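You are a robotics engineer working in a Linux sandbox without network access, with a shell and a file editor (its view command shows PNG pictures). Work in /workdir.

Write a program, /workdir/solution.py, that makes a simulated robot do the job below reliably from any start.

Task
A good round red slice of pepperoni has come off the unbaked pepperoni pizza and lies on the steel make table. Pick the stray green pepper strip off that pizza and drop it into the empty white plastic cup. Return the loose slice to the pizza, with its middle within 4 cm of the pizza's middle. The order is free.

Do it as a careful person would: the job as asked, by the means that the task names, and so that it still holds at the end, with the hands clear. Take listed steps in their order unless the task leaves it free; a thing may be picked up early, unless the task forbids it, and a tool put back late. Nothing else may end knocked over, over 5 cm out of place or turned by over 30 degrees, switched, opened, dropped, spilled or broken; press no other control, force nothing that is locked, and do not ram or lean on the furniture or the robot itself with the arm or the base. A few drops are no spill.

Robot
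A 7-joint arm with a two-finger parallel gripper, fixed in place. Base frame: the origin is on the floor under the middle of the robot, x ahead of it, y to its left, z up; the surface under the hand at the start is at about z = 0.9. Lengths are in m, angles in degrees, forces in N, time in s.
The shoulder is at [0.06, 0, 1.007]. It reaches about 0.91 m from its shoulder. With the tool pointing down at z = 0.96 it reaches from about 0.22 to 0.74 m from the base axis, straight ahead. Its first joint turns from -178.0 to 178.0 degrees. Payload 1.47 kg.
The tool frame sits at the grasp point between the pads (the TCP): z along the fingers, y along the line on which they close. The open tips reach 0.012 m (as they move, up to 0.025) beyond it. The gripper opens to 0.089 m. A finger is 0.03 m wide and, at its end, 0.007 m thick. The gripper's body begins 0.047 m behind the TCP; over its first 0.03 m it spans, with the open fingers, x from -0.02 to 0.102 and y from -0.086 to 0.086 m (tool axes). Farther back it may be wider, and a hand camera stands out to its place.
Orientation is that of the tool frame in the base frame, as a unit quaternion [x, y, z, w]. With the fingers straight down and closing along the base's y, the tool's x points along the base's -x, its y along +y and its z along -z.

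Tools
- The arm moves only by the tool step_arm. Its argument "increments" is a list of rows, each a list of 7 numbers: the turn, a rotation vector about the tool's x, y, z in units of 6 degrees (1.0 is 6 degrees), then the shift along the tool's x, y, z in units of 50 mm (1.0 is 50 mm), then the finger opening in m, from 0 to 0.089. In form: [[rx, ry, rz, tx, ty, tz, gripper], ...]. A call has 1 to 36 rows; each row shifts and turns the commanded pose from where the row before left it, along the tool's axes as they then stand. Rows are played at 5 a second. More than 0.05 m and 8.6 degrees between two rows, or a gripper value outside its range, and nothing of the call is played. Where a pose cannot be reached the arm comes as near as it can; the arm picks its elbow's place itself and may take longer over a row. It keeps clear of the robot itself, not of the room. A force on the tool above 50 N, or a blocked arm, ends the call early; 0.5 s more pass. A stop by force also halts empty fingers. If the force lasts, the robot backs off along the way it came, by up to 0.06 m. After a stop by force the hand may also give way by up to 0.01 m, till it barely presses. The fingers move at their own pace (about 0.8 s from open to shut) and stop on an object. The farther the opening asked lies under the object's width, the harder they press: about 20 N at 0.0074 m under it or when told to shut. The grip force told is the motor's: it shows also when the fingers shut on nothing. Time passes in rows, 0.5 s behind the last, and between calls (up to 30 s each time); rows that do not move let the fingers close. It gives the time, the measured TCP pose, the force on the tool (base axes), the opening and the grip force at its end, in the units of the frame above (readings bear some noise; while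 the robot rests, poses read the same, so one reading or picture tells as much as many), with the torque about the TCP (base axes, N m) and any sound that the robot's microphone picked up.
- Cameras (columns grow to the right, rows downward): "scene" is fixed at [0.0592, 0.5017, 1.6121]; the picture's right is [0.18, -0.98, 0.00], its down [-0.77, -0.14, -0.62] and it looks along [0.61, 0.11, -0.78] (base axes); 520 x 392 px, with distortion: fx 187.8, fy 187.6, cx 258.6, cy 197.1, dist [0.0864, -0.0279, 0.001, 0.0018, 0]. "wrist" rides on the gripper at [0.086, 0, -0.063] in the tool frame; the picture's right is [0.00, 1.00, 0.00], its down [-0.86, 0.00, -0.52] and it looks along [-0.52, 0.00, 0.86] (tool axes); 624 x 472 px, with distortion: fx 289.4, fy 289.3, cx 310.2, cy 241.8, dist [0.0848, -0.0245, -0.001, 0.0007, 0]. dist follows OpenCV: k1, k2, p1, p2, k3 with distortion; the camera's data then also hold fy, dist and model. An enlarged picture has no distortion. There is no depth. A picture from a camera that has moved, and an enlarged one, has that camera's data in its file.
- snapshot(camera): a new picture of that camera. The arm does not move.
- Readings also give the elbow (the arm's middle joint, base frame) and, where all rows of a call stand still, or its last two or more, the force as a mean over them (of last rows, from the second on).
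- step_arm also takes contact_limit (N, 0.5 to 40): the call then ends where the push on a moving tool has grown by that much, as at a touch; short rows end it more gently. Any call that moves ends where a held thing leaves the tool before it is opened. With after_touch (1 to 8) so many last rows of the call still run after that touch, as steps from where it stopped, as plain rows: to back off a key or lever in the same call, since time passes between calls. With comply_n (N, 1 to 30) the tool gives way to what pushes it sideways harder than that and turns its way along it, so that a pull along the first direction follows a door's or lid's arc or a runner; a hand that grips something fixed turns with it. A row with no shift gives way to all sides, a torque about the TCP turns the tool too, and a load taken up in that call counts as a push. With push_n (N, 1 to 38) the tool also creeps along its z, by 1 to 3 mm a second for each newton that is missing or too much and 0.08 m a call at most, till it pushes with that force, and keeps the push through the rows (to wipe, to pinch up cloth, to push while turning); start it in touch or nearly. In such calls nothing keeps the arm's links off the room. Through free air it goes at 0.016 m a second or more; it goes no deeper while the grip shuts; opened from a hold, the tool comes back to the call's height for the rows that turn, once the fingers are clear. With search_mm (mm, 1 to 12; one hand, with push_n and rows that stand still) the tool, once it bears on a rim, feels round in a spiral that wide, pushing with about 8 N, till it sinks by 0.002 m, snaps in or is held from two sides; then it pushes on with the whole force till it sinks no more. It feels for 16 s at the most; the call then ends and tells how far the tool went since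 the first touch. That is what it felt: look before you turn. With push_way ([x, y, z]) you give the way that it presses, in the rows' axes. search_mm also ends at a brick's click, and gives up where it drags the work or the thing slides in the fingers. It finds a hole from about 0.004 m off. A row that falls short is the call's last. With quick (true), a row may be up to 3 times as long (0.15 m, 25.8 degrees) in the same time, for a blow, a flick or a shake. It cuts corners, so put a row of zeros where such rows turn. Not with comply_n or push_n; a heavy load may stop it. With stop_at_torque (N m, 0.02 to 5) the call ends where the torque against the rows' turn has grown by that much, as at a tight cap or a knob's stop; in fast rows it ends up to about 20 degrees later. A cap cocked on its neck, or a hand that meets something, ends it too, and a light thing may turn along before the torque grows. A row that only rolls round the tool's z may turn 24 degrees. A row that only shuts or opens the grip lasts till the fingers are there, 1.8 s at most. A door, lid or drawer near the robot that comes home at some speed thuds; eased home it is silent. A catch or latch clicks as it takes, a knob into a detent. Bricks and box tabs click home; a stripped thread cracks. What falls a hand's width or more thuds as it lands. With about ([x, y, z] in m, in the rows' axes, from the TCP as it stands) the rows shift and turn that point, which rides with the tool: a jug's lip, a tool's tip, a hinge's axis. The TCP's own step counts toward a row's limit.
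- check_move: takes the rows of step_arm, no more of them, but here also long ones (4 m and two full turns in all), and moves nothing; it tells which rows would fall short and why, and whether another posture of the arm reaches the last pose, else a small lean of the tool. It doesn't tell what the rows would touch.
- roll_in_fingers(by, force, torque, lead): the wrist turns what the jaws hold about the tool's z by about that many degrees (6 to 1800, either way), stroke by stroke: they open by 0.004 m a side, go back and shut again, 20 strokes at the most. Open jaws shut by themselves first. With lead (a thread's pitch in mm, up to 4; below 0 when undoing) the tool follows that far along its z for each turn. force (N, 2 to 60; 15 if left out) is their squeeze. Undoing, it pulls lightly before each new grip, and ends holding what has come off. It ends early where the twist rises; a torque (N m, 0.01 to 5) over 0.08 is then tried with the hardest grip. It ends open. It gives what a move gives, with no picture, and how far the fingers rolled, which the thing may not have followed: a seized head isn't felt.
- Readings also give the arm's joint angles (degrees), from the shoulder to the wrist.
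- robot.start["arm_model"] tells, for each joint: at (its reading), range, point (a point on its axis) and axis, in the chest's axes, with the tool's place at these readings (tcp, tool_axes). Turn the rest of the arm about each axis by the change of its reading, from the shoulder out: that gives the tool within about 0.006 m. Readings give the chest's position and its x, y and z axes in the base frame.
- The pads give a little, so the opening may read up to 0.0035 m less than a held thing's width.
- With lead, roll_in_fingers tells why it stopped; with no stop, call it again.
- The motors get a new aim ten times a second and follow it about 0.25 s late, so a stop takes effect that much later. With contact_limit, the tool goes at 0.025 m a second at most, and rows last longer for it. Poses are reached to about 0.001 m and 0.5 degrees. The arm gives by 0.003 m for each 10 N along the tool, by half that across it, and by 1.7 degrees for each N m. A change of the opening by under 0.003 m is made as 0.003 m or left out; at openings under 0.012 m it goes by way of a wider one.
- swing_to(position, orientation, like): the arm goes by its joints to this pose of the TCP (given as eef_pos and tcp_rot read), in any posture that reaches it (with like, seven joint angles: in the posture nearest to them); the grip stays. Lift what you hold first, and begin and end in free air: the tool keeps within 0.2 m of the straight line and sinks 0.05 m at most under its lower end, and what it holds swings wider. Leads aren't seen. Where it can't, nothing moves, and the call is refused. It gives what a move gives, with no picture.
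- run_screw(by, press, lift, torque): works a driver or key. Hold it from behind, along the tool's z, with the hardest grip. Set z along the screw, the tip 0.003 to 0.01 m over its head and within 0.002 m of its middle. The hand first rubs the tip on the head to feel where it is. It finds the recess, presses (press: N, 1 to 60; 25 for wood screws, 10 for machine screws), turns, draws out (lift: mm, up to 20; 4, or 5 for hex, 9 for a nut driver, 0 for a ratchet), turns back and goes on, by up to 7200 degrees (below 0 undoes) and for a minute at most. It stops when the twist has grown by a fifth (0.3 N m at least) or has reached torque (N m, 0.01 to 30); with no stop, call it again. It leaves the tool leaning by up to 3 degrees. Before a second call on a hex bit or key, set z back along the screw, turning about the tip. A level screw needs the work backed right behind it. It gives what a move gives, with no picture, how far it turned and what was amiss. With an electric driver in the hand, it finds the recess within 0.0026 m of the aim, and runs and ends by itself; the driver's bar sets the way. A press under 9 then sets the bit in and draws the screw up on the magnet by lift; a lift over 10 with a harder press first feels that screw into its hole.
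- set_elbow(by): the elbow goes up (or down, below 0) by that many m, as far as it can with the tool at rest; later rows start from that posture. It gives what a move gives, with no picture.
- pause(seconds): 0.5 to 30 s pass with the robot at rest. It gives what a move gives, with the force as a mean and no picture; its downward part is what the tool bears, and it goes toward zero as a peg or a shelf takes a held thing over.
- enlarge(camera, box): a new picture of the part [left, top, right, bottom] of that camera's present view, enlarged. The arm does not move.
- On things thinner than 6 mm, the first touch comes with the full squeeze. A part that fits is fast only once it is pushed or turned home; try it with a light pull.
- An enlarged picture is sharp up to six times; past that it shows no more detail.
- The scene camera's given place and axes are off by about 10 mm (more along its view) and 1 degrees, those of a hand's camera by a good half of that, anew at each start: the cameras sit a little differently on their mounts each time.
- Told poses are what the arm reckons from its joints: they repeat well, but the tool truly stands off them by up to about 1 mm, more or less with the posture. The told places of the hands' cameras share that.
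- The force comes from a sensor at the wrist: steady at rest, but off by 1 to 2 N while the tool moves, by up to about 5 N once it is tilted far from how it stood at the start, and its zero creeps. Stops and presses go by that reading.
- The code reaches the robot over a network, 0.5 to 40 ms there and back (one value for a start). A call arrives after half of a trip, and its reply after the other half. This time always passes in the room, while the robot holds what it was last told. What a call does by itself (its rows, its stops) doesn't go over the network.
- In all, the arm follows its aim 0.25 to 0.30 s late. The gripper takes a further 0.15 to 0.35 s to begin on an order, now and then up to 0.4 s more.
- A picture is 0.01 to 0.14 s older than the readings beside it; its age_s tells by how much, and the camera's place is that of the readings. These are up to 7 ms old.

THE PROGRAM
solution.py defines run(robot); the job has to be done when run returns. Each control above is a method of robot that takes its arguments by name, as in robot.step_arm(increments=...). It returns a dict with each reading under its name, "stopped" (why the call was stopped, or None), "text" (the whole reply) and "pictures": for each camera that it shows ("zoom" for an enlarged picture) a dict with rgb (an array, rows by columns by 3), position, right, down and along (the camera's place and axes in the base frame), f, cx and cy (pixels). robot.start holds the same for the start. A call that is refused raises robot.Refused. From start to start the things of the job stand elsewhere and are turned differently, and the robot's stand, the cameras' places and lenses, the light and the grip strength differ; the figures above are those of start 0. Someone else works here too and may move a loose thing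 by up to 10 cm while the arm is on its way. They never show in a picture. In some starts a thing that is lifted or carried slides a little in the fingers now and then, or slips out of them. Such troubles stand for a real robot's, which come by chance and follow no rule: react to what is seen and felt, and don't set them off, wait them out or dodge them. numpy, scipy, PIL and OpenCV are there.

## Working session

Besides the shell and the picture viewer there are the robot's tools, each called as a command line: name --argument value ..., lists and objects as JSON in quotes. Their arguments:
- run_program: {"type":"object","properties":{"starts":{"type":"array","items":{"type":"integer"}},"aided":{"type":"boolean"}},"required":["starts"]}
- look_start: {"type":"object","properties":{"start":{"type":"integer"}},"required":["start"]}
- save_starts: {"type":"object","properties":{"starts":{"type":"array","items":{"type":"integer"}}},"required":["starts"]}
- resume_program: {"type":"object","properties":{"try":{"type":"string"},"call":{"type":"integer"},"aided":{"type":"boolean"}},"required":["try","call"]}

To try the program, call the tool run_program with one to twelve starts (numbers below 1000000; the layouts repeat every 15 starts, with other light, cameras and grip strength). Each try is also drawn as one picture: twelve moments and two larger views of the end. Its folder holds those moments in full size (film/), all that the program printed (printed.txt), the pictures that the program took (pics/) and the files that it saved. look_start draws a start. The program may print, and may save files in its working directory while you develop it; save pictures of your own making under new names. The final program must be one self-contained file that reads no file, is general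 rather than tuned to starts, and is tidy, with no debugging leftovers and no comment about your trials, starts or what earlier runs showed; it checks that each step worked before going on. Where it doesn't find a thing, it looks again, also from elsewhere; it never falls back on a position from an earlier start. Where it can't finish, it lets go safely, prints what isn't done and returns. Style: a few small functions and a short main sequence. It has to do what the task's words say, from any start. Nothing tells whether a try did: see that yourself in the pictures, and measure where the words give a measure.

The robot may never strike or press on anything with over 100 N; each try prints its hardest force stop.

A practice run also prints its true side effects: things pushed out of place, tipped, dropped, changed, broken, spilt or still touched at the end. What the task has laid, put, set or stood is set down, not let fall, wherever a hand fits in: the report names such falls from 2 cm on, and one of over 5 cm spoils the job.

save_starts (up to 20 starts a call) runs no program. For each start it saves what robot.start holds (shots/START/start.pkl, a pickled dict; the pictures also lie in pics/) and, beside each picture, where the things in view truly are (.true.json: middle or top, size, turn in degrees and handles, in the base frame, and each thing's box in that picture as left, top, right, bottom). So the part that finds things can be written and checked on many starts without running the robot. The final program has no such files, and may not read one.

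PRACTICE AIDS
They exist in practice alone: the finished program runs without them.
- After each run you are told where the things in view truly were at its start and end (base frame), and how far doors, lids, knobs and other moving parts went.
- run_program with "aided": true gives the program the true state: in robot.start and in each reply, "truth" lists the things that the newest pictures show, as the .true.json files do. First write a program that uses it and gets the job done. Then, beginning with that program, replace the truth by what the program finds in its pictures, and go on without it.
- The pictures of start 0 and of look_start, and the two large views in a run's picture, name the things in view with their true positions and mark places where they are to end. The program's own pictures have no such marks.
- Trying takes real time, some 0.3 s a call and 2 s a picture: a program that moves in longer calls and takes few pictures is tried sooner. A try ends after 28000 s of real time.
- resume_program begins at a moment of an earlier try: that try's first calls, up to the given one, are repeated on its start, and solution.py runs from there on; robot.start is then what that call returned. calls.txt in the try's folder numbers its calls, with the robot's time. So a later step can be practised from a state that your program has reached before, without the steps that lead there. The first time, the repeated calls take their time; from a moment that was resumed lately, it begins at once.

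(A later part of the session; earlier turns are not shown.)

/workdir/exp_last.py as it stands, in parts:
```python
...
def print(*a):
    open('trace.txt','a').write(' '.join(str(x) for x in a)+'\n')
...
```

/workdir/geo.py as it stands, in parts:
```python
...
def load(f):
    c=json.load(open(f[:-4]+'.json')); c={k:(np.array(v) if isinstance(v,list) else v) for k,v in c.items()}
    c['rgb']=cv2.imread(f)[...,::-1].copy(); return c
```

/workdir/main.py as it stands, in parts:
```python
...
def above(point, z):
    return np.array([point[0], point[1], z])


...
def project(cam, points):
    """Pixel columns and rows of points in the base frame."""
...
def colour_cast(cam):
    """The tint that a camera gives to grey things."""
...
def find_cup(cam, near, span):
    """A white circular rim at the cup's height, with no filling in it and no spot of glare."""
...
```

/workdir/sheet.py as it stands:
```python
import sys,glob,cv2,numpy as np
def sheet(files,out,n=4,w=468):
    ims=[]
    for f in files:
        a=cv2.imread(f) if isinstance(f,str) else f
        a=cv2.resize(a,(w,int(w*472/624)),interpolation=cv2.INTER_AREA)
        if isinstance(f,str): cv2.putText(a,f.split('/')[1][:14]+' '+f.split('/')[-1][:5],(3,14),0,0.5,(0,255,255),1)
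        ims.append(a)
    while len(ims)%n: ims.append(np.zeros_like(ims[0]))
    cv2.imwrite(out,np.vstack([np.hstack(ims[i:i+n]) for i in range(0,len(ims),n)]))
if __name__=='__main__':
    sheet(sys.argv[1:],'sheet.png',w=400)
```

run_program --starts '[400,401,402,403,404,405,406,407,408,409,410,411]'

```text
start 400: the program ran to its end; ended at 143 s after 79 calls; force stops 0; side effects: none; picture: runs/049_start400/film.png
truly, at the start (base frame, m): green pepper strip middle [0.323, 0.419, 0.916], turned -51.0 degrees; cheese cup middle [0.746, 0.304, 0.945], turned 8.0 degrees; pepperoni slice middle [0.571, 0.183, 0.901], turned 106.0 degrees; unbaked pepperoni pizza middle [0.326, 0.494, 0.909], turned 20.0 degrees; pizza screen middle [0.326, 0.494, 0.902], turned -45.0 degrees
truly, at the end (base frame, m): cheese cup middle [0.746, 0.304, 0.945], turned 8.0 degrees; pepperoni slice middle [0.325, 0.488, 0.915], turned 150.0 degrees; unbaked pepperoni pizza middle [0.325, 0.493, 0.909], turned 19.0 degrees; pizza screen middle [0.326, 0.494, 0.902], turned -45.0 degrees; make table right drawer middle [0.326, 0.467, 0.764], slid to 0.0 (shut 0.0, open 0.343); infrared thermometer middle [0.636, 0.572, 0.916], turned 155.0 degrees; infrared thermometer button middle [0.645, 0.591, 0.935], slid to -0.0 (shut 0.0, open 0.002)
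truly, parts that move: make table right drawer slides from 0 (shut) to 343 (open) mm: 0 at the start, 0 to 0 on the way, 0 at the end; infrared thermometer button slides from 0 (shut) to 2 (open) mm: -0 at the start, -0 to -0 on the way, -0 at the end; takeaway wing box lid turns from 0 (shut) to 150 (open) degrees: -0 at the start, -0 to -0 on the way, -0 at the end; ticket print button slides from 0 (shut) to 2 (open) mm: -0 at the start, -0 to -0 on the way, -0 at the end

start 401: the program ran to its end; ended at 140 s after 79 calls; force stops 0; side effects: none; picture: runs/049_start401/film.png
truly, at the start (base frame, m): green pepper strip middle [0.167, 0.365, 0.916], turned -51.0 degrees; cheese cup middle [0.396, 0.273, 0.945], turned -152.0 degrees; pepperoni slice middle [0.525, 0.165, 0.901], turned -160.0 degrees; unbaked pepperoni pizza middle [0.17, 0.439, 0.909], turned 20.0 degrees; pizza screen middle [0.17, 0.439, 0.902], turned -45.0 degrees
truly, at the end (base frame, m): cheese cup middle [0.396, 0.273, 0.945], turned -152.0 degrees; pepperoni slice middle [0.172, 0.439, 0.916], turned -99.0 degrees; unbaked pepperoni pizza middle [0.17, 0.439, 0.909], turned 19.0 degrees; pizza screen middle [0.17, 0.439, 0.902], turned -45.0 degrees; infrared thermometer middle [0.48, 0.517, 0.916], turned 155.0 degrees; infrared thermometer button middle [0.488, 0.536, 0.935], slid to -0.0 (shut 0.0, open 0.002)
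truly, parts that move: make table right drawer slides from 0 (shut) to 343 (open) mm: 0 at the start, 0 to 0 on the way, 0 at the end; infrared thermometer button slides from 0 (shut) to 2 (open) mm: -0 at the start, -0 to -0 on the way, -0 at the end; takeaway wing box lid turns from 0 (shut) to 150 (open) degrees: -0 at the start, -0 to -0 on the way, -0 at the end; make table left drawer slides from 0 (shut) to 343 (open) mm: 0 at the start, 0 to 0 on the way, 0 at the end

start 402: the program ran to its end; ended at 104 s after 57 calls; force stops 0; side effects: none; picture: runs/049_start402/film.png
truly, at the start (base frame, m): green pepper strip middle [0.224, 0.377, 0.916], turned -51.0 degrees; cheese cup middle [0.539, 0.125, 0.945], turned -133.0 degrees; pepperoni slice middle [0.461, 0.248, 0.901], turned 127.0 degrees; unbaked pepperoni pizza middle [0.228, 0.451, 0.909], turned 20.0 degrees
truly, at the end (base frame, m): green pepper strip middle [0.539, 0.128, 0.912], turned -176.0 degrees; cheese cup middle [0.539, 0.125, 0.945], turned -133.0 degrees; pepperoni slice middle [0.228, 0.451, 0.916], turned 165.0 degrees; unbaked pepperoni pizza middle [0.227, 0.451, 0.909], turned 20.0 degrees; pizza screen middle [0.228, 0.451, 0.902], turned -45.0 degrees; infrared thermometer middle [0.537, 0.529, 0.916], turned 155.0 degrees; infrared thermometer button middle [0.546, 0.548, 0.935], slid to -0.0 (shut 0.0, open 0.002)
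truly, parts that move: make table right drawer slides from 0 (shut) to 343 (open) mm: 0 at the start, 0 to 0 on the way, 0 at the end; infrared thermometer button slides from 0 (shut) to 2 (open) mm: -0 at the start, -0 to -0 on the way, -0 at the end; takeaway wing box lid turns from 0 (shut) to 150 (open) degrees: -0 at the start, -0 to -0 on the way, -0 at the end

start 403: the program ran to its end; ended at 95 s after 56 calls; force stops 0; side effects: none; picture: runs/049_start403/film.png
truly, at the start (base frame, m): green pepper strip middle [0.157, 0.515, 0.916], turned -51.0 degrees; cheese cup middle [0.496, 0.482, 0.945], turned 25.0 degrees; pepperoni slice middle [0.323, 0.247, 0.901], turned -28.0 degrees; unbaked pepperoni pizza middle [0.161, 0.589, 0.909], turned 20.0 degrees; pizza screen middle [0.161, 0.589, 0.902], turned -45.0 degrees
truly, at the end (base frame, m): green pepper strip middle [0.494, 0.484, 0.908], turned -169.0 degrees; cheese cup middle [0.496, 0.482, 0.945], turned 25.0 degrees; pepperoni slice middle [0.159, 0.588, 0.916], turned 10.0 degrees; unbaked pepperoni pizza middle [0.159, 0.588, 0.909], turned 19.0 degrees; pizza screen middle [0.161, 0.589, 0.902], turned -45.0 degrees; infrared thermometer middle [0.47, 0.667, 0.916], turned 155.0 degrees
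truly, parts that move: make table right drawer slides from 0 (shut) to 343 (open) mm: 0 at the start, 0 to 0 on the way, 0 at the end; infrared thermometer button slides from 0 (shut) to 2 (open) mm: -0 at the start, -0 to -0 on the way, -0 at the end; takeaway wing box lid turns from 0 (shut) to 150 (open) degrees: -0 at the start, -0 to -0 on the way, -0 at the end

start 404: the program ran to its end; ended at 109 s after 62 calls; force stops 0; side effects: none; picture: runs/049_start404/film.png
truly, at the start (base frame, m): green pepper strip middle [0.261, 0.459, 0.916], turned -51.0 degrees; cheese cup middle [0.582, 0.185, 0.945], turned 78.0 degrees; pepperoni slice middle [0.396, 0.163, 0.901], turned -81.0 degrees; unbaked pepperoni pizza middle [0.264, 0.533, 0.909], turned 20.0 degrees
truly, at the end (base frame, m): cheese cup middle [0.582, 0.185, 0.945], turned 78.0 degrees; pepperoni slice middle [0.264, 0.535, 0.916], turned -44.0 degrees; unbaked pepperoni pizza middle [0.264, 0.533, 0.909], turned 20.0 degrees; pizza screen middle [0.264, 0.533, 0.902], turned -45.0 degrees; make table right drawer middle [0.326, 0.397, 0.764], slid to 0.0 (shut 0.0, open 0.343); infrared thermometer middle [0.574, 0.611, 0.916], turned 155.0 degrees; infrared thermometer button middle [0.583, 0.63, 0.935], slid to -0.0 (shut 0.0, open 0.002)
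truly, parts that move: takeaway wing box lid turns from 0 (shut) to 150 (open) degrees: -0 at the start, -0 to -0 on the way, -0 at the end; make table right drawer slides from 0 (shut) to 343 (open) mm: 0 at the start, 0 to 0 on the way, 0 at the end; infrared thermometer button slides from 0 (shut) to 2 (open) mm: -0 at the start, -0 to -0 on the way, -0 at the end; ticket print button slides from 0 (shut) to 2 (open) mm: -0 at the start, -0 to -0 on the way, -0 at the end; pizza box lid turns from 0 (shut) to 115 (open) degrees: -0 at the start, -0 to -0 on the way, -0 at the end; make table left drawer slides from 0 (shut) to 343 (open) mm: 0 at the start, 0 to 0 on the way, 0 at the end

start 405: the program ran to its end; ended at 100 s after 56 calls; force stops 0; side effects: none; picture: runs/049_start405/film.png
truly, at the start (base frame, m): green pepper strip middle [0.301, 0.428, 0.916], turned -51.0 degrees; cheese cup middle [0.653, 0.349, 0.945], turned 40.0 degrees; pepperoni slice middle [0.488, 0.194, 0.901], turned 86.0 degrees; unbaked pepperoni pizza middle [0.305, 0.503, 0.909], turned 20.0 degrees; pizza screen middle [0.305, 0.503, 0.902], turned -45.0 degrees
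truly, at the end (base frame, m): cheese cup middle [0.653, 0.349, 0.945], turned 40.0 degrees; pepperoni slice middle [0.302, 0.502, 0.916], turned 124.0 degrees; unbaked pepperoni pizza middle [0.303, 0.502, 0.909], turned 19.0 degrees; pizza screen middle [0.305, 0.503, 0.902], turned -45.0 degrees; make table right drawer middle [0.361, 0.361, 0.764], slid to 0.0 (shut 0.0, open 0.343); infrared thermometer middle [0.614, 0.581, 0.916], turned 155.0 degrees; infrared thermometer button middle [0.623, 0.6, 0.935], slid to -0.0 (shut 0.0, open 0.002)
truly, parts that move: make table right drawer slides from 0 (shut) to 343 (open) mm: 0 at the start, 0 to 0 on the way, 0 at the end; infrared thermometer button slides from 0 (shut) to 2 (open) mm: -0 at the start, -0 to -0 on the way, -0 at the end; ticket print button slides from 0 (shut) to 2 (open) mm: -0 at the start, -0 to -0 on the way, -0 at the end; takeaway wing box lid turns from 0 (shut) to 150 (open) degrees: -0 at the start, -0 to -0 on the way, -0 at the end; ticket printer lid turns from 0 (shut) to 88 (open) degrees: -0 at the start, -0 to -0 on the way, -0 at the end

start 406: the program ran to its end; ended at 106 s after 57 calls; force stops 0; side effects: none; picture: runs/049_start406/film.png
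truly, at the start (base frame, m): green pepper strip middle [0.355, 0.387, 0.916], turned -51.0 degrees; cheese cup middle [0.686, 0.263, 0.945], turned 14.0 degrees; pepperoni slice middle [0.569, 0.315, 0.901], turned 143.0 degrees; unbaked pepperoni pizza middle [0.358, 0.462, 0.909], turned 20.0 degrees; takeaway wing box lid middle [0.72, 0.056, 0.958], turned to -0.0 degrees (shut 0.0, open 150.0); takeaway wing box middle [0.721, 0.057, 0.92], turned -45.0 degrees
truly, at the end (base frame, m): cheese cup middle [0.686, 0.263, 0.945], turned 14.0 degrees; pepperoni slice middle [0.359, 0.458, 0.916], turned 168.0 degrees; unbaked pepperoni pizza middle [0.357, 0.46, 0.909], turned 19.0 degrees; pizza screen middle [0.358, 0.462, 0.902], turned -45.0 degrees; make table right drawer middle [0.361, 0.432, 0.764], slid to 0.0 (shut 0.0, open 0.343); infrared thermometer middle [0.668, 0.539, 0.916], turned 155.0 degrees; infrared thermometer button middle [0.677, 0.558, 0.935], slid to -0.0 (shut 0.0, open 0.002)
truly, parts that move: takeaway wing box lid turns from 0 (shut) to 150 (open) degrees: -0 at the start, -0 to -0 on the way, -0 at the end; make table right drawer slides from 0 (shut) to 343 (open) mm: 0 at the start, 0 to 0 on the way, 0 at the end; infrared thermometer button slides from 0 (shut) to 2 (open) mm: -0 at the start, -0 to -0 on the way, -0 at the end; ticket print button slides from 0 (shut) to 2 (open) mm: -0 at the start, -0 to -0 on the way, -0 at the end

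start 407: the program ran to its end; ended at 106 s after 56 calls; force stops 0; side effects: none; picture: runs/049_start407/film.png
truly, at the start (base frame, m): green pepper strip middle [0.324, 0.348, 0.916], turned -51.0 degrees; cheese cup middle [0.622, 0.27, 0.945], turned 151.0 degrees; pepperoni slice middle [0.571, 0.142, 0.901], turned 23.0 degrees; unbaked pepperoni pizza middle [0.327, 0.422, 0.909], turned 20.0 degrees; pizza screen middle [0.327, 0.422, 0.902], turned -45.0 degrees
truly, at the end (base frame, m): cheese cup middle [0.622, 0.27, 0.945], turned 151.0 degrees; pepperoni slice middle [0.326, 0.421, 0.916], turned 64.0 degrees; unbaked pepperoni pizza middle [0.326, 0.421, 0.909], turned 19.0 degrees; pizza screen middle [0.327, 0.422, 0.902], turned -45.0 degrees; make table right drawer middle [0.326, 0.397, 0.764], slid to 0.0 (shut 0.0, open 0.343); infrared thermometer middle [0.636, 0.5, 0.916], turned 155.0 degrees; infrared thermometer button middle [0.645, 0.519, 0.935], slid to -0.0 (shut 0.0, open 0.002)
truly, parts that move: make table right drawer slides from 0 (shut) to 343 (open) mm: 0 at the start, 0 to 0 on the way, 0 at the end; infrared thermometer button slides from 0 (shut) to 2 (open) mm: -0 at the start, -0 to -0 on the way, -0 at the end; takeaway wing box lid turns from 0 (shut) to 150 (open) degrees: -0 at the start, -0 to -0 on the way, -0 at the end; ticket print button slides from 0 (shut) to 2 (open) mm: -0 at the start, -0 to -0 on the way, -0 at the end

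start 408: the program ran to its end; ended at 100 s after 56 calls; force stops 0; side effects: none; picture: runs/049_start408/film.png
truly, at the start (base frame, m): green pepper strip middle [0.175, 0.497, 0.916], turned -51.0 degrees; cheese cup middle [0.576, 0.483, 0.945], turned -178.0 degrees; pepperoni slice middle [0.4, 0.405, 0.901], turned -38.0 degrees; unbaked pepperoni pizza middle [0.178, 0.571, 0.909], turned 20.0 degrees
truly, at the end (base frame, m): cheese cup middle [0.576, 0.483, 0.945], turned -178.0 degrees; pepperoni slice middle [0.18, 0.57, 0.916], turned -10.0 degrees; unbaked pepperoni pizza middle [0.177, 0.57, 0.909], turned 19.0 degrees; pizza screen middle [0.178, 0.571, 0.902], turned -45.0 degrees; infrared thermometer middle [0.487, 0.649, 0.916], turned 155.0 degrees; infrared thermometer button middle [0.496, 0.668, 0.935], slid to -0.0 (shut 0.0, open 0.002); make table right drawer middle [0.326, 0.397, 0.764], slid to 0.0 (shut 0.0, open 0.343)
truly, parts that move: infrared thermometer button slides from 0 (shut) to 2 (open) mm: -0 at the start, -0 to -0 on the way, -0 at the end; make table right drawer slides from 0 (shut) to 343 (open) mm: 0 at the start, 0 to 0 on the way, 0 at the end; ticket print button slides from 0 (shut) to 2 (open) mm: -0 at the start, -0 to -0 on the way, -0 at the end; order recall button slides from 0 (shut) to 2 (open) mm: -0 at the start, -0 to -0 on the way, -0 at the end; ticket printer lid turns from 0 (shut) to 88 (open) degrees: -0 at the start, -0 to -0 on the way, -0 at the end; make table left drawer slides from 0 (shut) to 343 (open) mm: 0 at the start, 0 to 0 on the way, 0 at the end

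start 409: the program ran to its end; ended at 147 s after 79 calls; force stops 0; side effects: none; picture: runs/049_start409/film.png
truly, at the start (base frame, m): green pepper strip middle [0.263, 0.461, 0.916], turned -51.0 degrees; cheese cup middle [0.551, 0.292, 0.945], turned 12.0 degrees; pepperoni slice middle [0.524, 0.145, 0.901], turned 23.0 degrees; unbaked pepperoni pizza middle [0.267, 0.535, 0.909], turned 20.0 degrees; pizza screen middle [0.267, 0.535, 0.902], turned -45.0 degrees
truly, at the end (base frame, m): green pepper strip middle [0.554, 0.288, 0.908], turned -150.0 degrees; cheese cup middle [0.551, 0.292, 0.945], turned 12.0 degrees; pepperoni slice middle [0.262, 0.537, 0.916], turned 74.0 degrees; unbaked pepperoni pizza middle [0.265, 0.534, 0.909], turned 19.0 degrees; pizza screen middle [0.267, 0.535, 0.902], turned -45.0 degrees; infrared thermometer middle [0.576, 0.613, 0.916], turned 155.0 degrees; infrared thermometer button middle [0.585, 0.632, 0.935], slid to -0.0 (shut 0.0, open 0.002)
truly, parts that move: make table right drawer slides from 0 (shut) to 343 (open) mm: 0 at the start, 0 to 0 on the way, 0 at the end; infrared thermometer button slides from 0 (shut) to 2 (open) mm: -0 at the start, -0 to -0 on the way, -0 at the end; takeaway wing box lid turns from 0 (shut) to 150 (open) degrees: -0 at the start, -0 to -0 on the way, -0 at the end; ticket print button slides from 0 (shut) to 2 (open) mm: -0 at the start, -0 to -0 on the way, -0 at the end

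start 410: the program ran to its end; ended at 144 s after 79 calls; force stops 0; side effects: none; picture: runs/049_start410/film.png
truly, at the start (base frame, m): green pepper strip middle [0.218, 0.453, 0.916], turned -51.0 degrees; cheese cup middle [0.619, 0.282, 0.945], turned -111.0 degrees; pepperoni slice middle [0.463, 0.149, 0.901], turned 114.0 degrees; unbaked pepperoni pizza middle [0.222, 0.528, 0.909], turned 20.0 degrees; pizza screen middle [0.222, 0.528, 0.902], turned -45.0 degrees
truly, at the end (base frame, m): green pepper strip middle [0.617, 0.272, 0.908], turned -147.0 degrees; cheese cup middle [0.619, 0.282, 0.945], turned -111.0 degrees; pepperoni slice middle [0.218, 0.527, 0.916], turned 152.0 degrees; unbaked pepperoni pizza middle [0.221, 0.527, 0.909], turned 19.0 degrees; pizza screen middle [0.222, 0.528, 0.902], turned -45.0 degrees; infrared thermometer middle [0.531, 0.605, 0.916], turned 155.0 degrees; infrared thermometer button middle [0.54, 0.624, 0.935], slid to -0.0 (shut 0.0, open 0.002)
truly, parts that move: infrared thermometer button slides from 0 (shut) to 2 (open) mm: -0 at the start, -0 to -0 on the way, -0 at the end; make table right drawer slides from 0 (shut) to 343 (open) mm: 0 at the start, 0 to 0 on the way, 0 at the end; takeaway wing box lid turns from 0 (shut) to 150 (open) degrees: -0 at the start, -0 to -0 on the way, -0 at the end; ticket print button slides from 0 (shut) to 2 (open) mm: -0 at the start, -0 to -0 on the way, -0 at the end; ticket printer lid turns from 0 (shut) to 88 (open) degrees: -0 at the start, -0 to -0 on the way, -0 at the end

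start 411: the program ran to its end; ended at 108 s after 59 calls; force stops 0; side effects: none; picture: runs/049_start411/film.png
truly, at the start (base frame, m): green pepper strip middle [0.204, 0.402, 0.916], turned -51.0 degrees; cheese cup middle [0.696, 0.294, 0.945], turned 83.0 degrees; pepperoni slice middle [0.53, 0.182, 0.901], turned 17.0 degrees; unbaked pepperoni pizza middle [0.208, 0.477, 0.909], turned 20.0 degrees; pizza screen middle [0.208, 0.477, 0.902], turned -45.0 degrees
truly, at the end (base frame, m): cheese cup middle [0.696, 0.294, 0.945], turned 83.0 degrees; pepperoni slice middle [0.21, 0.479, 0.916], turned 68.0 degrees; unbaked pepperoni pizza middle [0.208, 0.477, 0.909], turned 20.0 degrees; pizza screen middle [0.208, 0.477, 0.902], turned -45.0 degrees; infrared thermometer middle [0.517, 0.555, 0.916], turned 155.0 degrees; infrared thermometer button middle [0.526, 0.574, 0.935], slid to -0.0 (shut 0.0, open 0.002)
truly, parts that move: make table right drawer slides from 0 (shut) to 343 (open) mm: 0 at the start, 0 to 0 on the way, 0 at the end; infrared thermometer button slides from 0 (shut) to 2 (open) mm: -0 at the start, -0 to -0 on the way, -0 at the end; takeaway wing box lid turns from 0 (shut) to 150 (open) degrees: -0 at the start, -0 to -0 on the way, -0 at the end; ticket print button slides from 0 (shut) to 2 (open) mm: -0 at the start, -0 to -0 on the way, -0 at the end; ticket printer lid turns from 0 (shut) to 88 (open) degrees: -0 at the start, -0 to -0 on the way, -0 at the end
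```

```bash
cd /workdir && cat > cups.py <<'EOF'
import sys, glob, json, re, cv2, numpy as np
import main as m
tiles = []
for d in sorted(glob.glob(f'runs/{sys.argv[1]}_*')):
    best, seq = None, []
    for f in sorted(glob.glob(d + '/pics/*_wrist.png')):
        j = json.load(open(f[:-4] + '.json')); rgb = cv2.imread(f)[..., ::-1].copy()
        cam = {k: np.array(v) if isinstance(v, list) else v for k, v in j.items()}
        cam['rgb'] = rgb; cam['cast'] = m.colour_cast(cam)
        p, a = cam['position'], cam['along']
        if a[2] < -0.97 and p[2] < 1.3:
            c = m.find_cup(cam, p, 0.07)
            seq.append('c' if c and c.score > 0.65 else 'v')
            if seq[-1] == 'c': best = (cam, c)
        else: seq.append('L' if p[2] < 1.04 else '.')
    cam, c = best
    u, v = np.int32(m.project(cam, m.above(c.at, 0.93)))
    t = cv2.resize(cam['rgb'][max(v-65,0):v+65, u-65:u+65, ::-1], (260, 260))
    t = np.uint8(255 * (t / 255.) ** 0.6)
    cv2.putText(t, d[-3:], (4, 18), 0, 0.6, (0, 255, 255), 2); tiles.append(t)
    print(d[5:], ''.join(seq), open(d + '/printed.txt').read().strip()[-100:])
while len(tiles) % 6: tiles.append(tiles[0] * 0)
cv2.imwrite('sheet.png', np.vstack([np.hstack(tiles[i:i+6]) for i in range(0, len(tiles), 6)]))
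EOF
python3 cups.py 049
```

```text
049_start400 .vcvvLccvvLvvLLv 
049_start401 .vcvvL.cvvLvvLLv 
049_start402 .vcvvL.cvvLLv 
049_start403 .vcvvL.cvvLLv 
049_start404 ...vcvvL.cvvLLv 
049_start405 .vcvvL.cvvLLv 
049_start406 .vcvvL.cvvLLv 
049_start407 .vcvvL.cvvLLv 
049_start408 .vcvvL.cvvLLv 
049_start409 .vcvvL.cvvLvvLLv 
049_start410 .vcvvL.cvvLvvLLv 
049_start411 .vcvvL.cvvvLLv 
```

View /workdir/sheet.png

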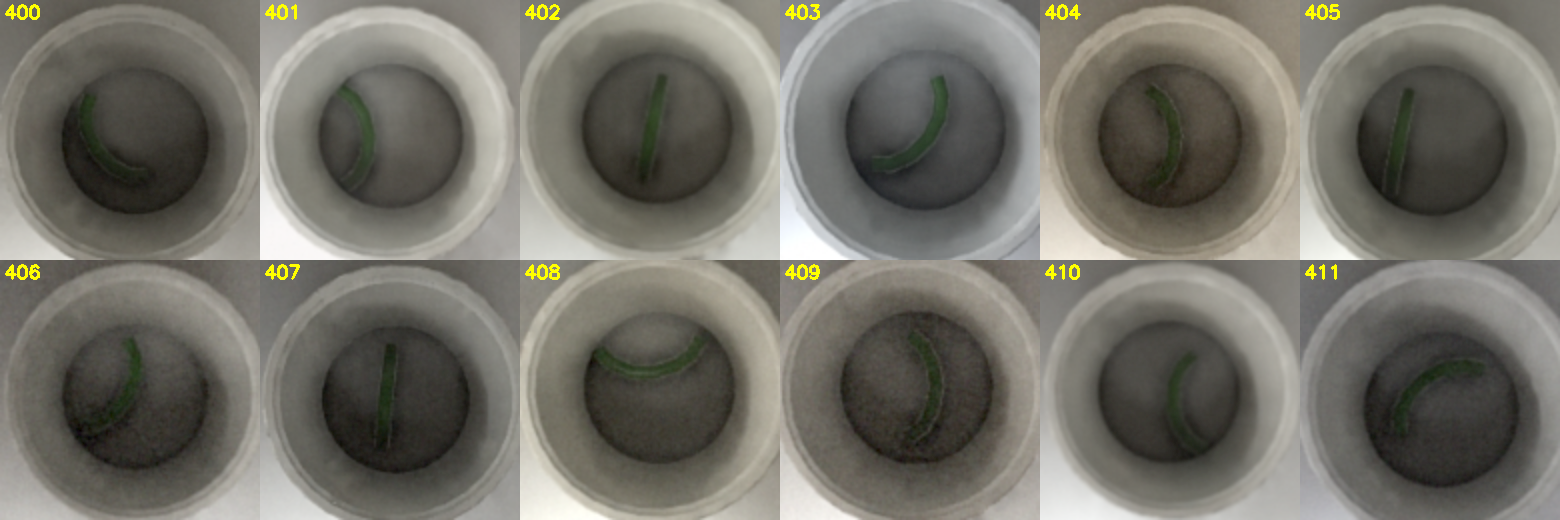

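```bash
cd /workdir && cat > picks.py <<'EOF'
import sys, glob, json, numpy as np
for d in sorted(glob.glob(f'runs/{sys.argv[1]}_*')):
    out = []
    for f in sorted(glob.glob(d + '/pics/*_wrist.json')):
        j = json.load(open(f)); p, r, dn, a = (np.array(j[k]) for k in ('position', 'right', 'down', 'along'))
        if p[2] < 1.04 and a[2] > -0.97:
            x, z = -0.86 * dn - 0.52 * a, -0.52 * dn + 0.86 * a
            out.append(np.round(p - 0.086 * x + 0.063 * z, 2)[:2].tolist())
    if len(out) != 3: print(d[5:], out)
EOF
python3 picks.py 049; cmp main.py solution.py && echo same
```

```text
049_start400 [[0.32, 0.42], [0.57, 0.18], [0.57, 0.18], [0.32, 0.49]]
049_start401 [[0.16, 0.36], [0.52, 0.16], [0.52, 0.16], [0.17, 0.44]]
049_start409 [[0.26, 0.46], [0.52, 0.15], [0.42, 0.19], [0.26, 0.54]]
049_start410 [[0.22, 0.45], [0.47, 0.15], [0.32, 0.37], [0.22, 0.52]]
same
```

run_program --starts '[412,413,414,5017,5123,77001,31415,271828,8080,60606,999331,12349]'

```text
start 412: the program ran to its end; ended at 146 s after 78 calls; force stops 0; side effects: none; picture: runs/050_start412/film.png
truly, at the start (base frame, m): green pepper strip middle [0.321, 0.421, 0.916], turned -51.0 degrees; cheese cup middle [0.51, 0.147, 0.945], turned -138.0 degrees; pepperoni slice middle [0.582, 0.271, 0.901], turned 12.0 degrees; unbaked pepperoni pizza middle [0.324, 0.496, 0.909], turned 20.0 degrees; pizza screen middle [0.324, 0.496, 0.902], turned -45.0 degrees; takeaway wing box lid middle [0.72, 0.056, 0.958], turned to -0.0 degrees (shut 0.0, open 150.0); make table right drawer middle [0.361, 0.432, 0.764], slid to 0.0 (shut 0.0, open 0.343)
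truly, at the end (base frame, m): cheese cup middle [0.51, 0.147, 0.945], turned -138.0 degrees; pepperoni slice middle [0.32, 0.494, 0.916], turned 46.0 degrees; unbaked pepperoni pizza middle [0.323, 0.495, 0.909], turned 19.0 degrees; pizza screen middle [0.324, 0.496, 0.902], turned -45.0 degrees; make table right drawer middle [0.361, 0.432, 0.764], slid to 0.0 (shut 0.0, open 0.343); infrared thermometer middle [0.634, 0.574, 0.916], turned 155.0 degrees; infrared thermometer button middle [0.643, 0.593, 0.935], slid to -0.0 (shut 0.0, open 0.002)
truly, parts that move: takeaway wing box lid turns from 0 (shut) to 150 (open) degrees: -0 at the start, -0 to -0 on the way, -0 at the end; make table right drawer slides from 0 (shut) to 343 (open) mm: 0 at the start, 0 to 0 on the way, 0 at the end; infrared thermometer button slides from 0 (shut) to 2 (open) mm: -0 at the start, -0 to -0 on the way, -0 at the end; ticket print button slides from 0 (shut) to 2 (open) mm: -0 at the start, -0 to -0 on the way, -0 at the end

start 413: the program ran to its end; ended at 111 s after 60 calls; force stops 0; side effects: none; picture: runs/050_start413/film.png
truly, at the start (base frame, m): green pepper strip middle [0.258, 0.343, 0.916], turned -51.0 degrees; cheese cup middle [0.675, 0.221, 0.945], turned -18.0 degrees; pepperoni slice middle [0.496, 0.085, 0.901], turned 110.0 degrees; unbaked pepperoni pizza middle [0.261, 0.418, 0.909], turned 20.0 degrees
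truly, at the end (base frame, m): cheese cup middle [0.675, 0.221, 0.945], turned -18.0 degrees; pepperoni slice middle [0.255, 0.418, 0.916], turned 162.0 degrees; unbaked pepperoni pizza middle [0.26, 0.417, 0.909], turned 19.0 degrees; pizza screen middle [0.261, 0.418, 0.902], turned -45.0 degrees; infrared thermometer middle [0.57, 0.496, 0.916], turned 155.0 degrees; infrared thermometer button middle [0.579, 0.515, 0.935], slid to -0.0 (shut 0.0, open 0.002)
truly, parts that move: make table right drawer slides from 0 (shut) to 343 (open) mm: 0 at the start, 0 to 0 on the way, 0 at the end; infrared thermometer button slides from 0 (shut) to 2 (open) mm: -0 at the start, -0 to -0 on the way, -0 at the end; takeaway wing box lid turns from 0 (shut) to 150 (open) degrees: -0 at the start, -0 to -0 on the way, -0 at the end; ticket printer lid turns from 0 (shut) to 88 (open) degrees: -0 at the start, -0 to -0 on the way, -0 at the end

start 414: the program ran to its end; ended at 105 s after 56 calls; force stops 0; side effects: none; picture: runs/050_start414/film.png
truly, at the start (base frame, m): green pepper strip middle [0.288, 0.384, 0.916], turned -51.0 degrees; cheese cup middle [0.644, 0.213, 0.945], turned -98.0 degrees; pepperoni slice middle [0.478, 0.06, 0.901], turned 65.0 degrees; unbaked pepperoni pizza middle [0.291, 0.458, 0.909], turned 20.0 degrees; pizza screen middle [0.291, 0.458, 0.902], turned -45.0 degrees
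truly, at the end (base frame, m): cheese cup middle [0.644, 0.213, 0.945], turned -98.0 degrees; pepperoni slice middle [0.292, 0.458, 0.916], turned 121.0 degrees; unbaked pepperoni pizza middle [0.291, 0.458, 0.909], turned 20.0 degrees; pizza screen middle [0.291, 0.458, 0.902], turned -45.0 degrees; make table right drawer middle [0.326, 0.397, 0.764], slid to 0.0 (shut 0.0, open 0.343); infrared thermometer middle [0.6, 0.536, 0.916], turned 155.0 degrees; infrared thermometer button middle [0.609, 0.555, 0.935], slid to -0.0 (shut 0.0, open 0.002)
truly, parts that move: make table right drawer slides from 0 (shut) to 343 (open) mm: 0 at the start, 0 to 0 on the way, 0 at the end; infrared thermometer button slides from 0 (shut) to 2 (open) mm: -0 at the start, -0 to -0 on the way, -0 at the end; takeaway wing box lid turns from 0 (shut) to 150 (open) degrees: -0 at the start, -0 to -0 on the way, -0 at the end; ticket print button slides from 0 (shut) to 2 (open) mm: -0 at the start, -0 to -0 on the way, -0 at the end

start 5017: the program ran to its end; ended at 106 s after 58 calls; force stops 0; side effects: none; picture: runs/050_start5017/film.png
truly, at the start (base frame, m): green pepper strip middle [0.321, 0.421, 0.916], turned -51.0 degrees; cheese cup middle [0.51, 0.147, 0.945], turned -138.0 degrees; pepperoni slice middle [0.582, 0.271, 0.901], turned 12.0 degrees; unbaked pepperoni pizza middle [0.324, 0.496, 0.909], turned 20.0 degrees
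truly, at the end (base frame, m): cheese cup middle [0.51, 0.147, 0.945], turned -138.0 degrees; pepperoni slice middle [0.322, 0.494, 0.916], turned 46.0 degrees; unbaked pepperoni pizza middle [0.323, 0.494, 0.909], turned 19.0 degrees; pizza screen middle [0.324, 0.496, 0.902], turned -45.0 degrees; make table right drawer middle [0.361, 0.432, 0.764], slid to 0.0 (shut 0.0, open 0.343); infrared thermometer middle [0.634, 0.574, 0.916], turned 155.0 degrees; infrared thermometer button middle [0.643, 0.593, 0.935], slid to -0.0 (shut 0.0, open 0.002)
truly, parts that move: make table right drawer slides from 0 (shut) to 343 (open) mm: 0 at the start, 0 to 0 on the way, 0 at the end; infrared thermometer button slides from 0 (shut) to 2 (open) mm: -0 at the start, -0 to -0 on the way, -0 at the end; takeaway wing box lid turns from 0 (shut) to 150 (open) degrees: -0 at the start, -0 to -0 on the way, -0 at the end; ticket print button slides from 0 (shut) to 2 (open) mm: -0 at the start, -0 to -0 on the way, -0 at the end

start 5123: the program ran to its end; ended at 102 s after 56 calls; force stops 0; side effects: none; picture: runs/050_start5123/film.png
truly, at the start (base frame, m): green pepper strip middle [0.258, 0.343, 0.916], turned -51.0 degrees; cheese cup middle [0.675, 0.221, 0.945], turned -18.0 degrees; pepperoni slice middle [0.496, 0.085, 0.901], turned 110.0 degrees; unbaked pepperoni pizza middle [0.261, 0.418, 0.909], turned 20.0 degrees; pizza screen middle [0.261, 0.418, 0.902], turned -45.0 degrees
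truly, at the end (base frame, m): green pepper strip middle [0.654, 0.244, 0.908], turned -76.0 degrees; cheese cup middle [0.659, 0.246, 0.945], turned -18.0 degrees; pepperoni slice middle [0.261, 0.416, 0.916], turned 161.0 degrees; unbaked pepperoni pizza middle [0.26, 0.417, 0.909], turned 19.0 degrees; pizza screen middle [0.261, 0.418, 0.902], turned -45.0 degrees; infrared thermometer middle [0.57, 0.496, 0.916], turned 155.0 degrees; infrared thermometer button middle [0.579, 0.515, 0.935], slid to -0.0 (shut 0.0, open 0.002)
truly, parts that move: make table right drawer slides from 0 (shut) to 343 (open) mm: 0 at the start, 0 to 0 on the way, 0 at the end; infrared thermometer button slides from 0 (shut) to 2 (open) mm: -0 at the start, -0 to -0 on the way, -0 at the end; takeaway wing box lid turns from 0 (shut) to 150 (open) degrees: -0 at the start, -0 to -0 on the way, -0 at the end; ticket print button slides from 0 (shut) to 2 (open) mm: -0 at the start, -0 to -0 on the way, -0 at the end; ticket printer lid turns from 0 (shut) to 88 (open) degrees: -0 at the start, -0 to -0 on the way, -0 at the end; probe thermometer button slides from 0 (shut) to 2 (open) mm: -0 at the start, -0 to -0 on the way, -0 at the end

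start 77001: the program ran to its end; ended at 146 s after 83 calls; force stops 0; side effects: none; picture: runs/050_start77001/film.png
truly, at the start (base frame, m): green pepper strip middle [0.204, 0.402, 0.916], turned -51.0 degrees; cheese cup middle [0.696, 0.294, 0.945], turned 83.0 degrees; pepperoni slice middle [0.53, 0.182, 0.901], turned 17.0 degrees; unbaked pepperoni pizza middle [0.208, 0.477, 0.909], turned 20.0 degrees; pizza screen middle [0.208, 0.477, 0.902], turned -45.0 degrees
truly, at the end (base frame, m): cheese cup middle [0.696, 0.294, 0.945], turned 83.0 degrees; pepperoni slice middle [0.208, 0.477, 0.916], turned 57.0 degrees; unbaked pepperoni pizza middle [0.207, 0.476, 0.909], turned 20.0 degrees; pizza screen middle [0.208, 0.477, 0.902], turned -45.0 degrees; infrared thermometer middle [0.517, 0.555, 0.916], turned 155.0 degrees; infrared thermometer button middle [0.526, 0.574, 0.935], slid to -0.0 (shut 0.0, open 0.002)
truly, parts that move: make table right drawer slides from 0 (shut) to 343 (open) mm: 0 at the start, 0 to 0 on the way, 0 at the end; infrared thermometer button slides from 0 (shut) to 2 (open) mm: -0 at the start, -0 to -0 on the way, -0 at the end; takeaway wing box lid turns from 0 (shut) to 150 (open) degrees: -0 at the start, -0 to -0 on the way, -0 at the end; ticket print button slides from 0 (shut) to 2 (open) mm: -0 at the start, -0 to -0 on the way, -0 at the end; ticket printer lid turns from 0 (shut) to 88 (open) degrees: -0 at the start, -0 to -0 on the way, -0 at the end; probe thermometer button slides from 0 (shut) to 2 (open) mm: -0 at the start, -0 to -0 on the way, -0 at the end

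start 31415: the program ran to its end; ended at 104 s after 56 calls; force stops 0; side effects: none; picture: runs/050_start31415/film.png
truly, at the start (base frame, m): green pepper strip middle [0.218, 0.453, 0.916], turned -51.0 degrees; cheese cup middle [0.619, 0.282, 0.945], turned -111.0 degrees; pepperoni slice middle [0.463, 0.149, 0.901], turned 114.0 degrees; unbaked pepperoni pizza middle [0.222, 0.528, 0.909], turned 20.0 degrees
truly, at the end (base frame, m): cheese cup middle [0.619, 0.282, 0.945], turned -111.0 degrees; pepperoni slice middle [0.221, 0.526, 0.916], turned 165.0 degrees; unbaked pepperoni pizza middle [0.221, 0.527, 0.909], turned 19.0 degrees; pizza screen middle [0.222, 0.528, 0.902], turned -45.0 degrees; infrared thermometer middle [0.531, 0.605, 0.916], turned 155.0 degrees; infrared thermometer button middle [0.54, 0.624, 0.935], slid to -0.0 (shut 0.0, open 0.002); make table right drawer middle [0.361, 0.361, 0.764], slid to 0.0 (shut 0.0, open 0.343)
truly, parts that move: infrared thermometer button slides from 0 (shut) to 2 (open) mm: -0 at the start, -0 to -0 on the way, -0 at the end; make table right drawer slides from 0 (shut) to 343 (open) mm: 0 at the start, 0 to 0 on the way, 0 at the end; takeaway wing box lid turns from 0 (shut) to 150 (open) degrees: -0 at the start, -0 to -0 on the way, -0 at the end; ticket print button slides from 0 (shut) to 2 (open) mm: -0 at the start, -0 to -0 on the way, -0 at the end; make table left drawer slides from 0 (shut) to 343 (open) mm: 0 at the start, 0 to 0 on the way, 0 at the end; ticket printer lid turns from 0 (shut) to 88 (open) degrees: -0 at the start, -0 to -0 on the way, -0 at the end

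start 271828: the program ran to its end; ended at 99 s after 56 calls; force stops 0; side effects: none; picture: runs/050_start271828/film.png
truly, at the start (base frame, m): green pepper strip middle [0.157, 0.515, 0.916], turned -51.0 degrees; cheese cup middle [0.496, 0.482, 0.945], turned 25.0 degrees; pepperoni slice middle [0.323, 0.247, 0.901], turned -28.0 degrees; unbaked pepperoni pizza middle [0.16, 0.589, 0.909], turned 20.0 degrees
truly, at the end (base frame, m): cheese cup middle [0.496, 0.482, 0.945], turned 25.0 degrees; pepperoni slice middle [0.161, 0.585, 0.916], turned 10.0 degrees; unbaked pepperoni pizza middle [0.159, 0.588, 0.909], turned 19.0 degrees; pizza screen middle [0.16, 0.589, 0.902], turned -45.0 degrees; make table right drawer middle [0.29, 0.432, 0.764], slid to 0.0 (shut 0.0, open 0.343); infrared thermometer middle [0.47, 0.667, 0.916], turned 155.0 degrees; infrared thermometer button middle [0.478, 0.686, 0.935], slid to -0.0 (shut 0.0, open 0.002)
truly, parts that move: make table right drawer slides from 0 (shut) to 343 (open) mm: 0 at the start, 0 to 0 on the way, 0 at the end; infrared thermometer button slides from 0 (shut) to 2 (open) mm: -0 at the start, -0 to -0 on the way, -0 at the end; ticket print button slides from 0 (shut) to 2 (open) mm: -0 at the start, -0 to -0 on the way, -0 at the end; make table left drawer slides from 0 (shut) to 343 (open) mm: 0 at the start, 0 to 0 on the way, 0 at the end; pizza box lid turns from 0 (shut) to 115 (open) degrees: -0 at the start, -0 to -0 on the way, -0 at the end; ticket printer lid turns from 0 (shut) to 88 (open) degrees: -0 at the start, -0 to -0 on the way, -0 at the end; takeaway wing box lid turns from 0 (shut) to 150 (open) degrees: -0 at the start, -0 to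 -0 on the way, -0 at the end

start 8080: the program ran to its end; ended at 107 s after 56 calls; force stops 0; side effects: none; picture: runs/050_start8080/film.png
truly, at the start (base frame, m): green pepper strip middle [0.323, 0.419, 0.916], turned -51.0 degrees; cheese cup middle [0.746, 0.304, 0.945], turned 8.0 degrees; pepperoni slice middle [0.571, 0.183, 0.901], turned 106.0 degrees; unbaked pepperoni pizza middle [0.326, 0.494, 0.909], turned 20.0 degrees; pizza screen middle [0.326, 0.494, 0.902], turned -45.0 degrees
truly, at the end (base frame, m): cheese cup middle [0.746, 0.304, 0.945], turned 8.0 degrees; pepperoni slice middle [0.328, 0.497, 0.916], turned 148.0 degrees; unbaked pepperoni pizza middle [0.326, 0.493, 0.909], turned 20.0 degrees; pizza screen middle [0.326, 0.494, 0.902], turned -45.0 degrees; infrared thermometer middle [0.636, 0.572, 0.916], turned 155.0 degrees; infrared thermometer button middle [0.645, 0.591, 0.935], slid to -0.0 (shut 0.0, open 0.002)
truly, parts that move: make table right drawer slides from 0 (shut) to 343 (open) mm: 0 at the start, 0 to 0 on the way, 0 at the end; infrared thermometer button slides from 0 (shut) to 2 (open) mm: -0 at the start, -0 to -0 on the way, -0 at the end; takeaway wing box lid turns from 0 (shut) to 150 (open) degrees: -0 at the start, -0 to -0 on the way, -0 at the end; ticket print button slides from 0 (shut) to 2 (open) mm: -0 at the start, -0 to -0 on the way, -0 at the end

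start 60606: the program ran to its end; ended at 108 s after 58 calls; force stops 0; side effects: none; picture: runs/050_start60606/film.png
truly, at the start (base frame, m): green pepper strip middle [0.204, 0.402, 0.916], turned -51.0 degrees; cheese cup middle [0.696, 0.294, 0.945], turned 83.0 degrees; pepperoni slice middle [0.53, 0.182, 0.901], turned 17.0 degrees; unbaked pepperoni pizza middle [0.208, 0.477, 0.909], turned 20.0 degrees; pizza screen middle [0.208, 0.477, 0.902], turned -45.0 degrees
truly, at the end (base frame, m): cheese cup middle [0.696, 0.294, 0.945], turned 83.0 degrees; pepperoni slice middle [0.213, 0.477, 0.916], turned 67.0 degrees; unbaked pepperoni pizza middle [0.208, 0.477, 0.909], turned 20.0 degrees; pizza screen middle [0.208, 0.477, 0.902], turned -45.0 degrees; make table right drawer middle [0.326, 0.397, 0.764], slid to 0.0 (shut 0.0, open 0.343); infrared thermometer middle [0.517, 0.555, 0.916], turned 155.0 degrees; infrared thermometer button middle [0.526, 0.574, 0.935], slid to -0.0 (shut 0.0, open 0.002)
truly, parts that move: make table right drawer slides from 0 (shut) to 343 (open) mm: 0 at the start, 0 to 0 on the way, 0 at the end; infrared thermometer button slides from 0 (shut) to 2 (open) mm: -0 at the start, -0 to -0 on the way, -0 at the end; takeaway wing box lid turns from 0 (shut) to 150 (open) degrees: -0 at the start, -0 to -0 on the way, -0 at the end; ticket printer lid turns from 0 (shut) to 88 (open) degrees: -0 at the start, -0 to -0 on the way, -0 at the end; make table left drawer slides from 0 (shut) to 343 (open) mm: 0 at the start, 0 to 0 on the way, 0 at the end

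start 999331: the program ran to its end; ended at 103 s after 56 calls; force stops 0; side effects: none; picture: runs/050_start999331/film.png
truly, at the start (base frame, m): green pepper strip middle [0.355, 0.387, 0.916], turned -51.0 degrees; cheese cup middle [0.686, 0.263, 0.945], turned 14.0 degrees; pepperoni slice middle [0.568, 0.316, 0.901], turned 143.0 degrees; unbaked pepperoni pizza middle [0.358, 0.462, 0.909], turned 20.0 degrees; pizza screen middle [0.358, 0.462, 0.902], turned -45.0 degrees
truly, at the end (base frame, m): cheese cup middle [0.686, 0.263, 0.945], turned 14.0 degrees; pepperoni slice middle [0.357, 0.46, 0.916], turned 169.0 degrees; unbaked pepperoni pizza middle [0.358, 0.462, 0.909], turned 20.0 degrees; pizza screen middle [0.358, 0.462, 0.902], turned -45.0 degrees; make table right drawer middle [0.361, 0.432, 0.764], slid to 0.0 (shut 0.0, open 0.343); infrared thermometer middle [0.668, 0.54, 0.916], turned 155.0 degrees; infrared thermometer button middle [0.676, 0.559, 0.935], slid to -0.0 (shut 0.0, open 0.002)
truly, parts that move: make table right drawer slides from 0 (shut) to 343 (open) mm: 0 at the start, 0 to 0 on the way, 0 at the end; infrared thermometer button slides from 0 (shut) to 2 (open) mm: -0 at the start, -0 to -0 on the way, -0 at the end; takeaway wing box lid turns from 0 (shut) to 150 (open) degrees: -0 at the start, -0 to -0 on the way, -0 at the end; ticket print button slides from 0 (shut) to 2 (open) mm: -0 at the start, -0 to -0 on the way, -0 at the end; ticket printer lid turns from 0 (shut) to 88 (open) degrees: -0 at the start, -0 to -0 on the way, -0 at the end

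start 12349: the program ran to its end; ended at 117 s after 63 calls; force stops 0; side effects: none; picture: runs/050_start12349/film.png
truly, at the start (base frame, m): green pepper strip middle [0.263, 0.461, 0.916], turned -51.0 degrees; cheese cup middle [0.551, 0.292, 0.945], turned 12.0 degrees; pepperoni slice middle [0.524, 0.145, 0.901], turned 23.0 degrees; unbaked pepperoni pizza middle [0.266, 0.535, 0.909], turned 20.0 degrees
truly, at the end (base frame, m): cheese cup middle [0.551, 0.292, 0.945], turned 12.0 degrees; pepperoni slice middle [0.263, 0.533, 0.916], turned 74.0 degrees; unbaked pepperoni pizza middle [0.265, 0.534, 0.909], turned 19.0 degrees; pizza screen middle [0.266, 0.535, 0.902], turned -45.0 degrees; make table right drawer middle [0.326, 0.397, 0.764], slid to 0.0 (shut 0.0, open 0.343); infrared thermometer middle [0.576, 0.613, 0.916], turned 155.0 degrees; infrared thermometer button middle [0.585, 0.632, 0.935], slid to -0.0 (shut 0.0, open 0.002)
truly, parts that move: make table right drawer slides from 0 (shut) to 343 (open) mm: 0 at the start, 0 to 0 on the way, 0 at the end; infrared thermometer button slides from 0 (shut) to 2 (open) mm: -0 at the start, -0 to -0 on the way, -0 at the end; takeaway wing box lid turns from 0 (shut) to 150 (open) degrees: -0 at the start, -0 to -0 on the way, -0 at the end; ticket print button slides from 0 (shut) to 2 (open) mm: -0 at the start, -0 to -0 on the way, -0 at the end; make table left drawer slides from 0 (shut) to 343 (open) mm: 0 at the start, 0 to 0 on the way, 0 at the end
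```

```bash
cd /workdir && python3 cups.py 050; python3 picks.py 050; cmp main.py solution.py && echo same; grep -h "Not done" runs/049_*/printed.txt runs/050_*/printed.txt | wc -l
```

```text
050_start12349 .vvvvcvvL.cvvLLv 
050_start271828 .vcvvL.cvvLLv 
050_start31415 .vcvvL.cvvLLv 
050_start412 .vcvvL.cvvLvvLLv 
050_start413 .v.cvvL.cvvLLv 
050_start414 .vcvvL.cvvLLv 
050_start5017 .vcvvL.cvvLLv 
050_start5123 .vcvvL.cvvLLv 
050_start60606 .vcvvL.cvvvLLv 
050_start77001 .vcvvL.cvvvLvvvLLv 
050_start8080 .vcvvLccvvLLv 
050_start999331 .vcvvL.cvvLLv 
050_start412 [[0.32, 0.42], [0.58, 0.27], [0.58, 0.27], [0.32, 0.49]]
050_start77001 [[0.2, 0.4], [0.53, 0.18], [0.42, 0.28], [0.21, 0.48]]
same
0
```

View /workdir/sheet.png

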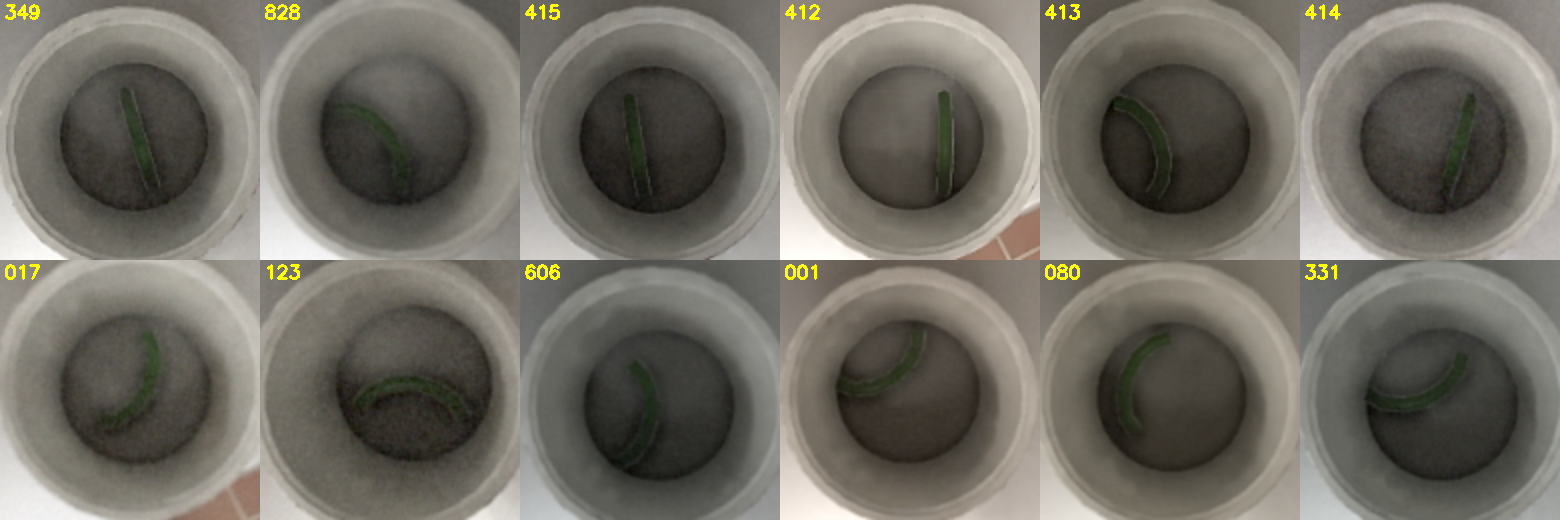

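```bash
cd /workdir && python3 - <<'EOF'
import glob, json, cv2, numpy as np, main as m
d='runs/050_start5123'
for f in sorted(glob.glob(d+'/pics/*.png')):
    j=json.load(open(f[:-4]+'.json')); cam={k:np.array(v) if isinstance(v,list) else v for k,v in j.items()}
    cam['rgb']=cv2.imread(f)[...,::-1].copy(); cam['cast']=m.colour_cast(cam)
    c=m.find_cup(cam,np.array([.667,.233,.99]),0.08)
    if c: print(f.split('/')[-1], np.round(c.at[:2],3), round(float(c.score),2), 'cam', np.round(cam['position'],2))
print(''.join(open(d+'/calls.txt').readlines()[18:30]))
EOF
python3 sheet.py $(ls runs/050_start5123/pics/*wrist.png | sed -n '3p;7,8p')
```

```text
000_scene.png [0.686 0.214] 0.83 cam [0.4  0.49 1.61]
000_wrist.png [0.696 0.211] 0.71 cam [0.05 0.37 1.29]
005_wrist.png [0.662 0.224] 0.89 cam [0.69 0.21 1.22]
027_wrist.png [0.67  0.227] 0.5 cam [0.75 0.25 1.13]
036_wrist.png [0.647 0.25 ] 1.03 cam [0.68 0.22 1.22]
040_scene.png [0.67  0.237] 0.93 cam [0.4  0.49 1.61]
054_scene.png [0.67  0.237] 0.91 cam [0.4  0.49 1.61]
19 32.8 s step_arm
20 37.4 s step_arm
21 37.4 s snapshot
22 38.3 s step_arm
23 38.9 s step_arm
24 39.9 s pause
25 41.1 s step_arm
26 42.6 s step_arm
27 43.6 s pause
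28 45.4 s step_arm
29 45.4 s snapshot
30 49.0 s step_arm
```

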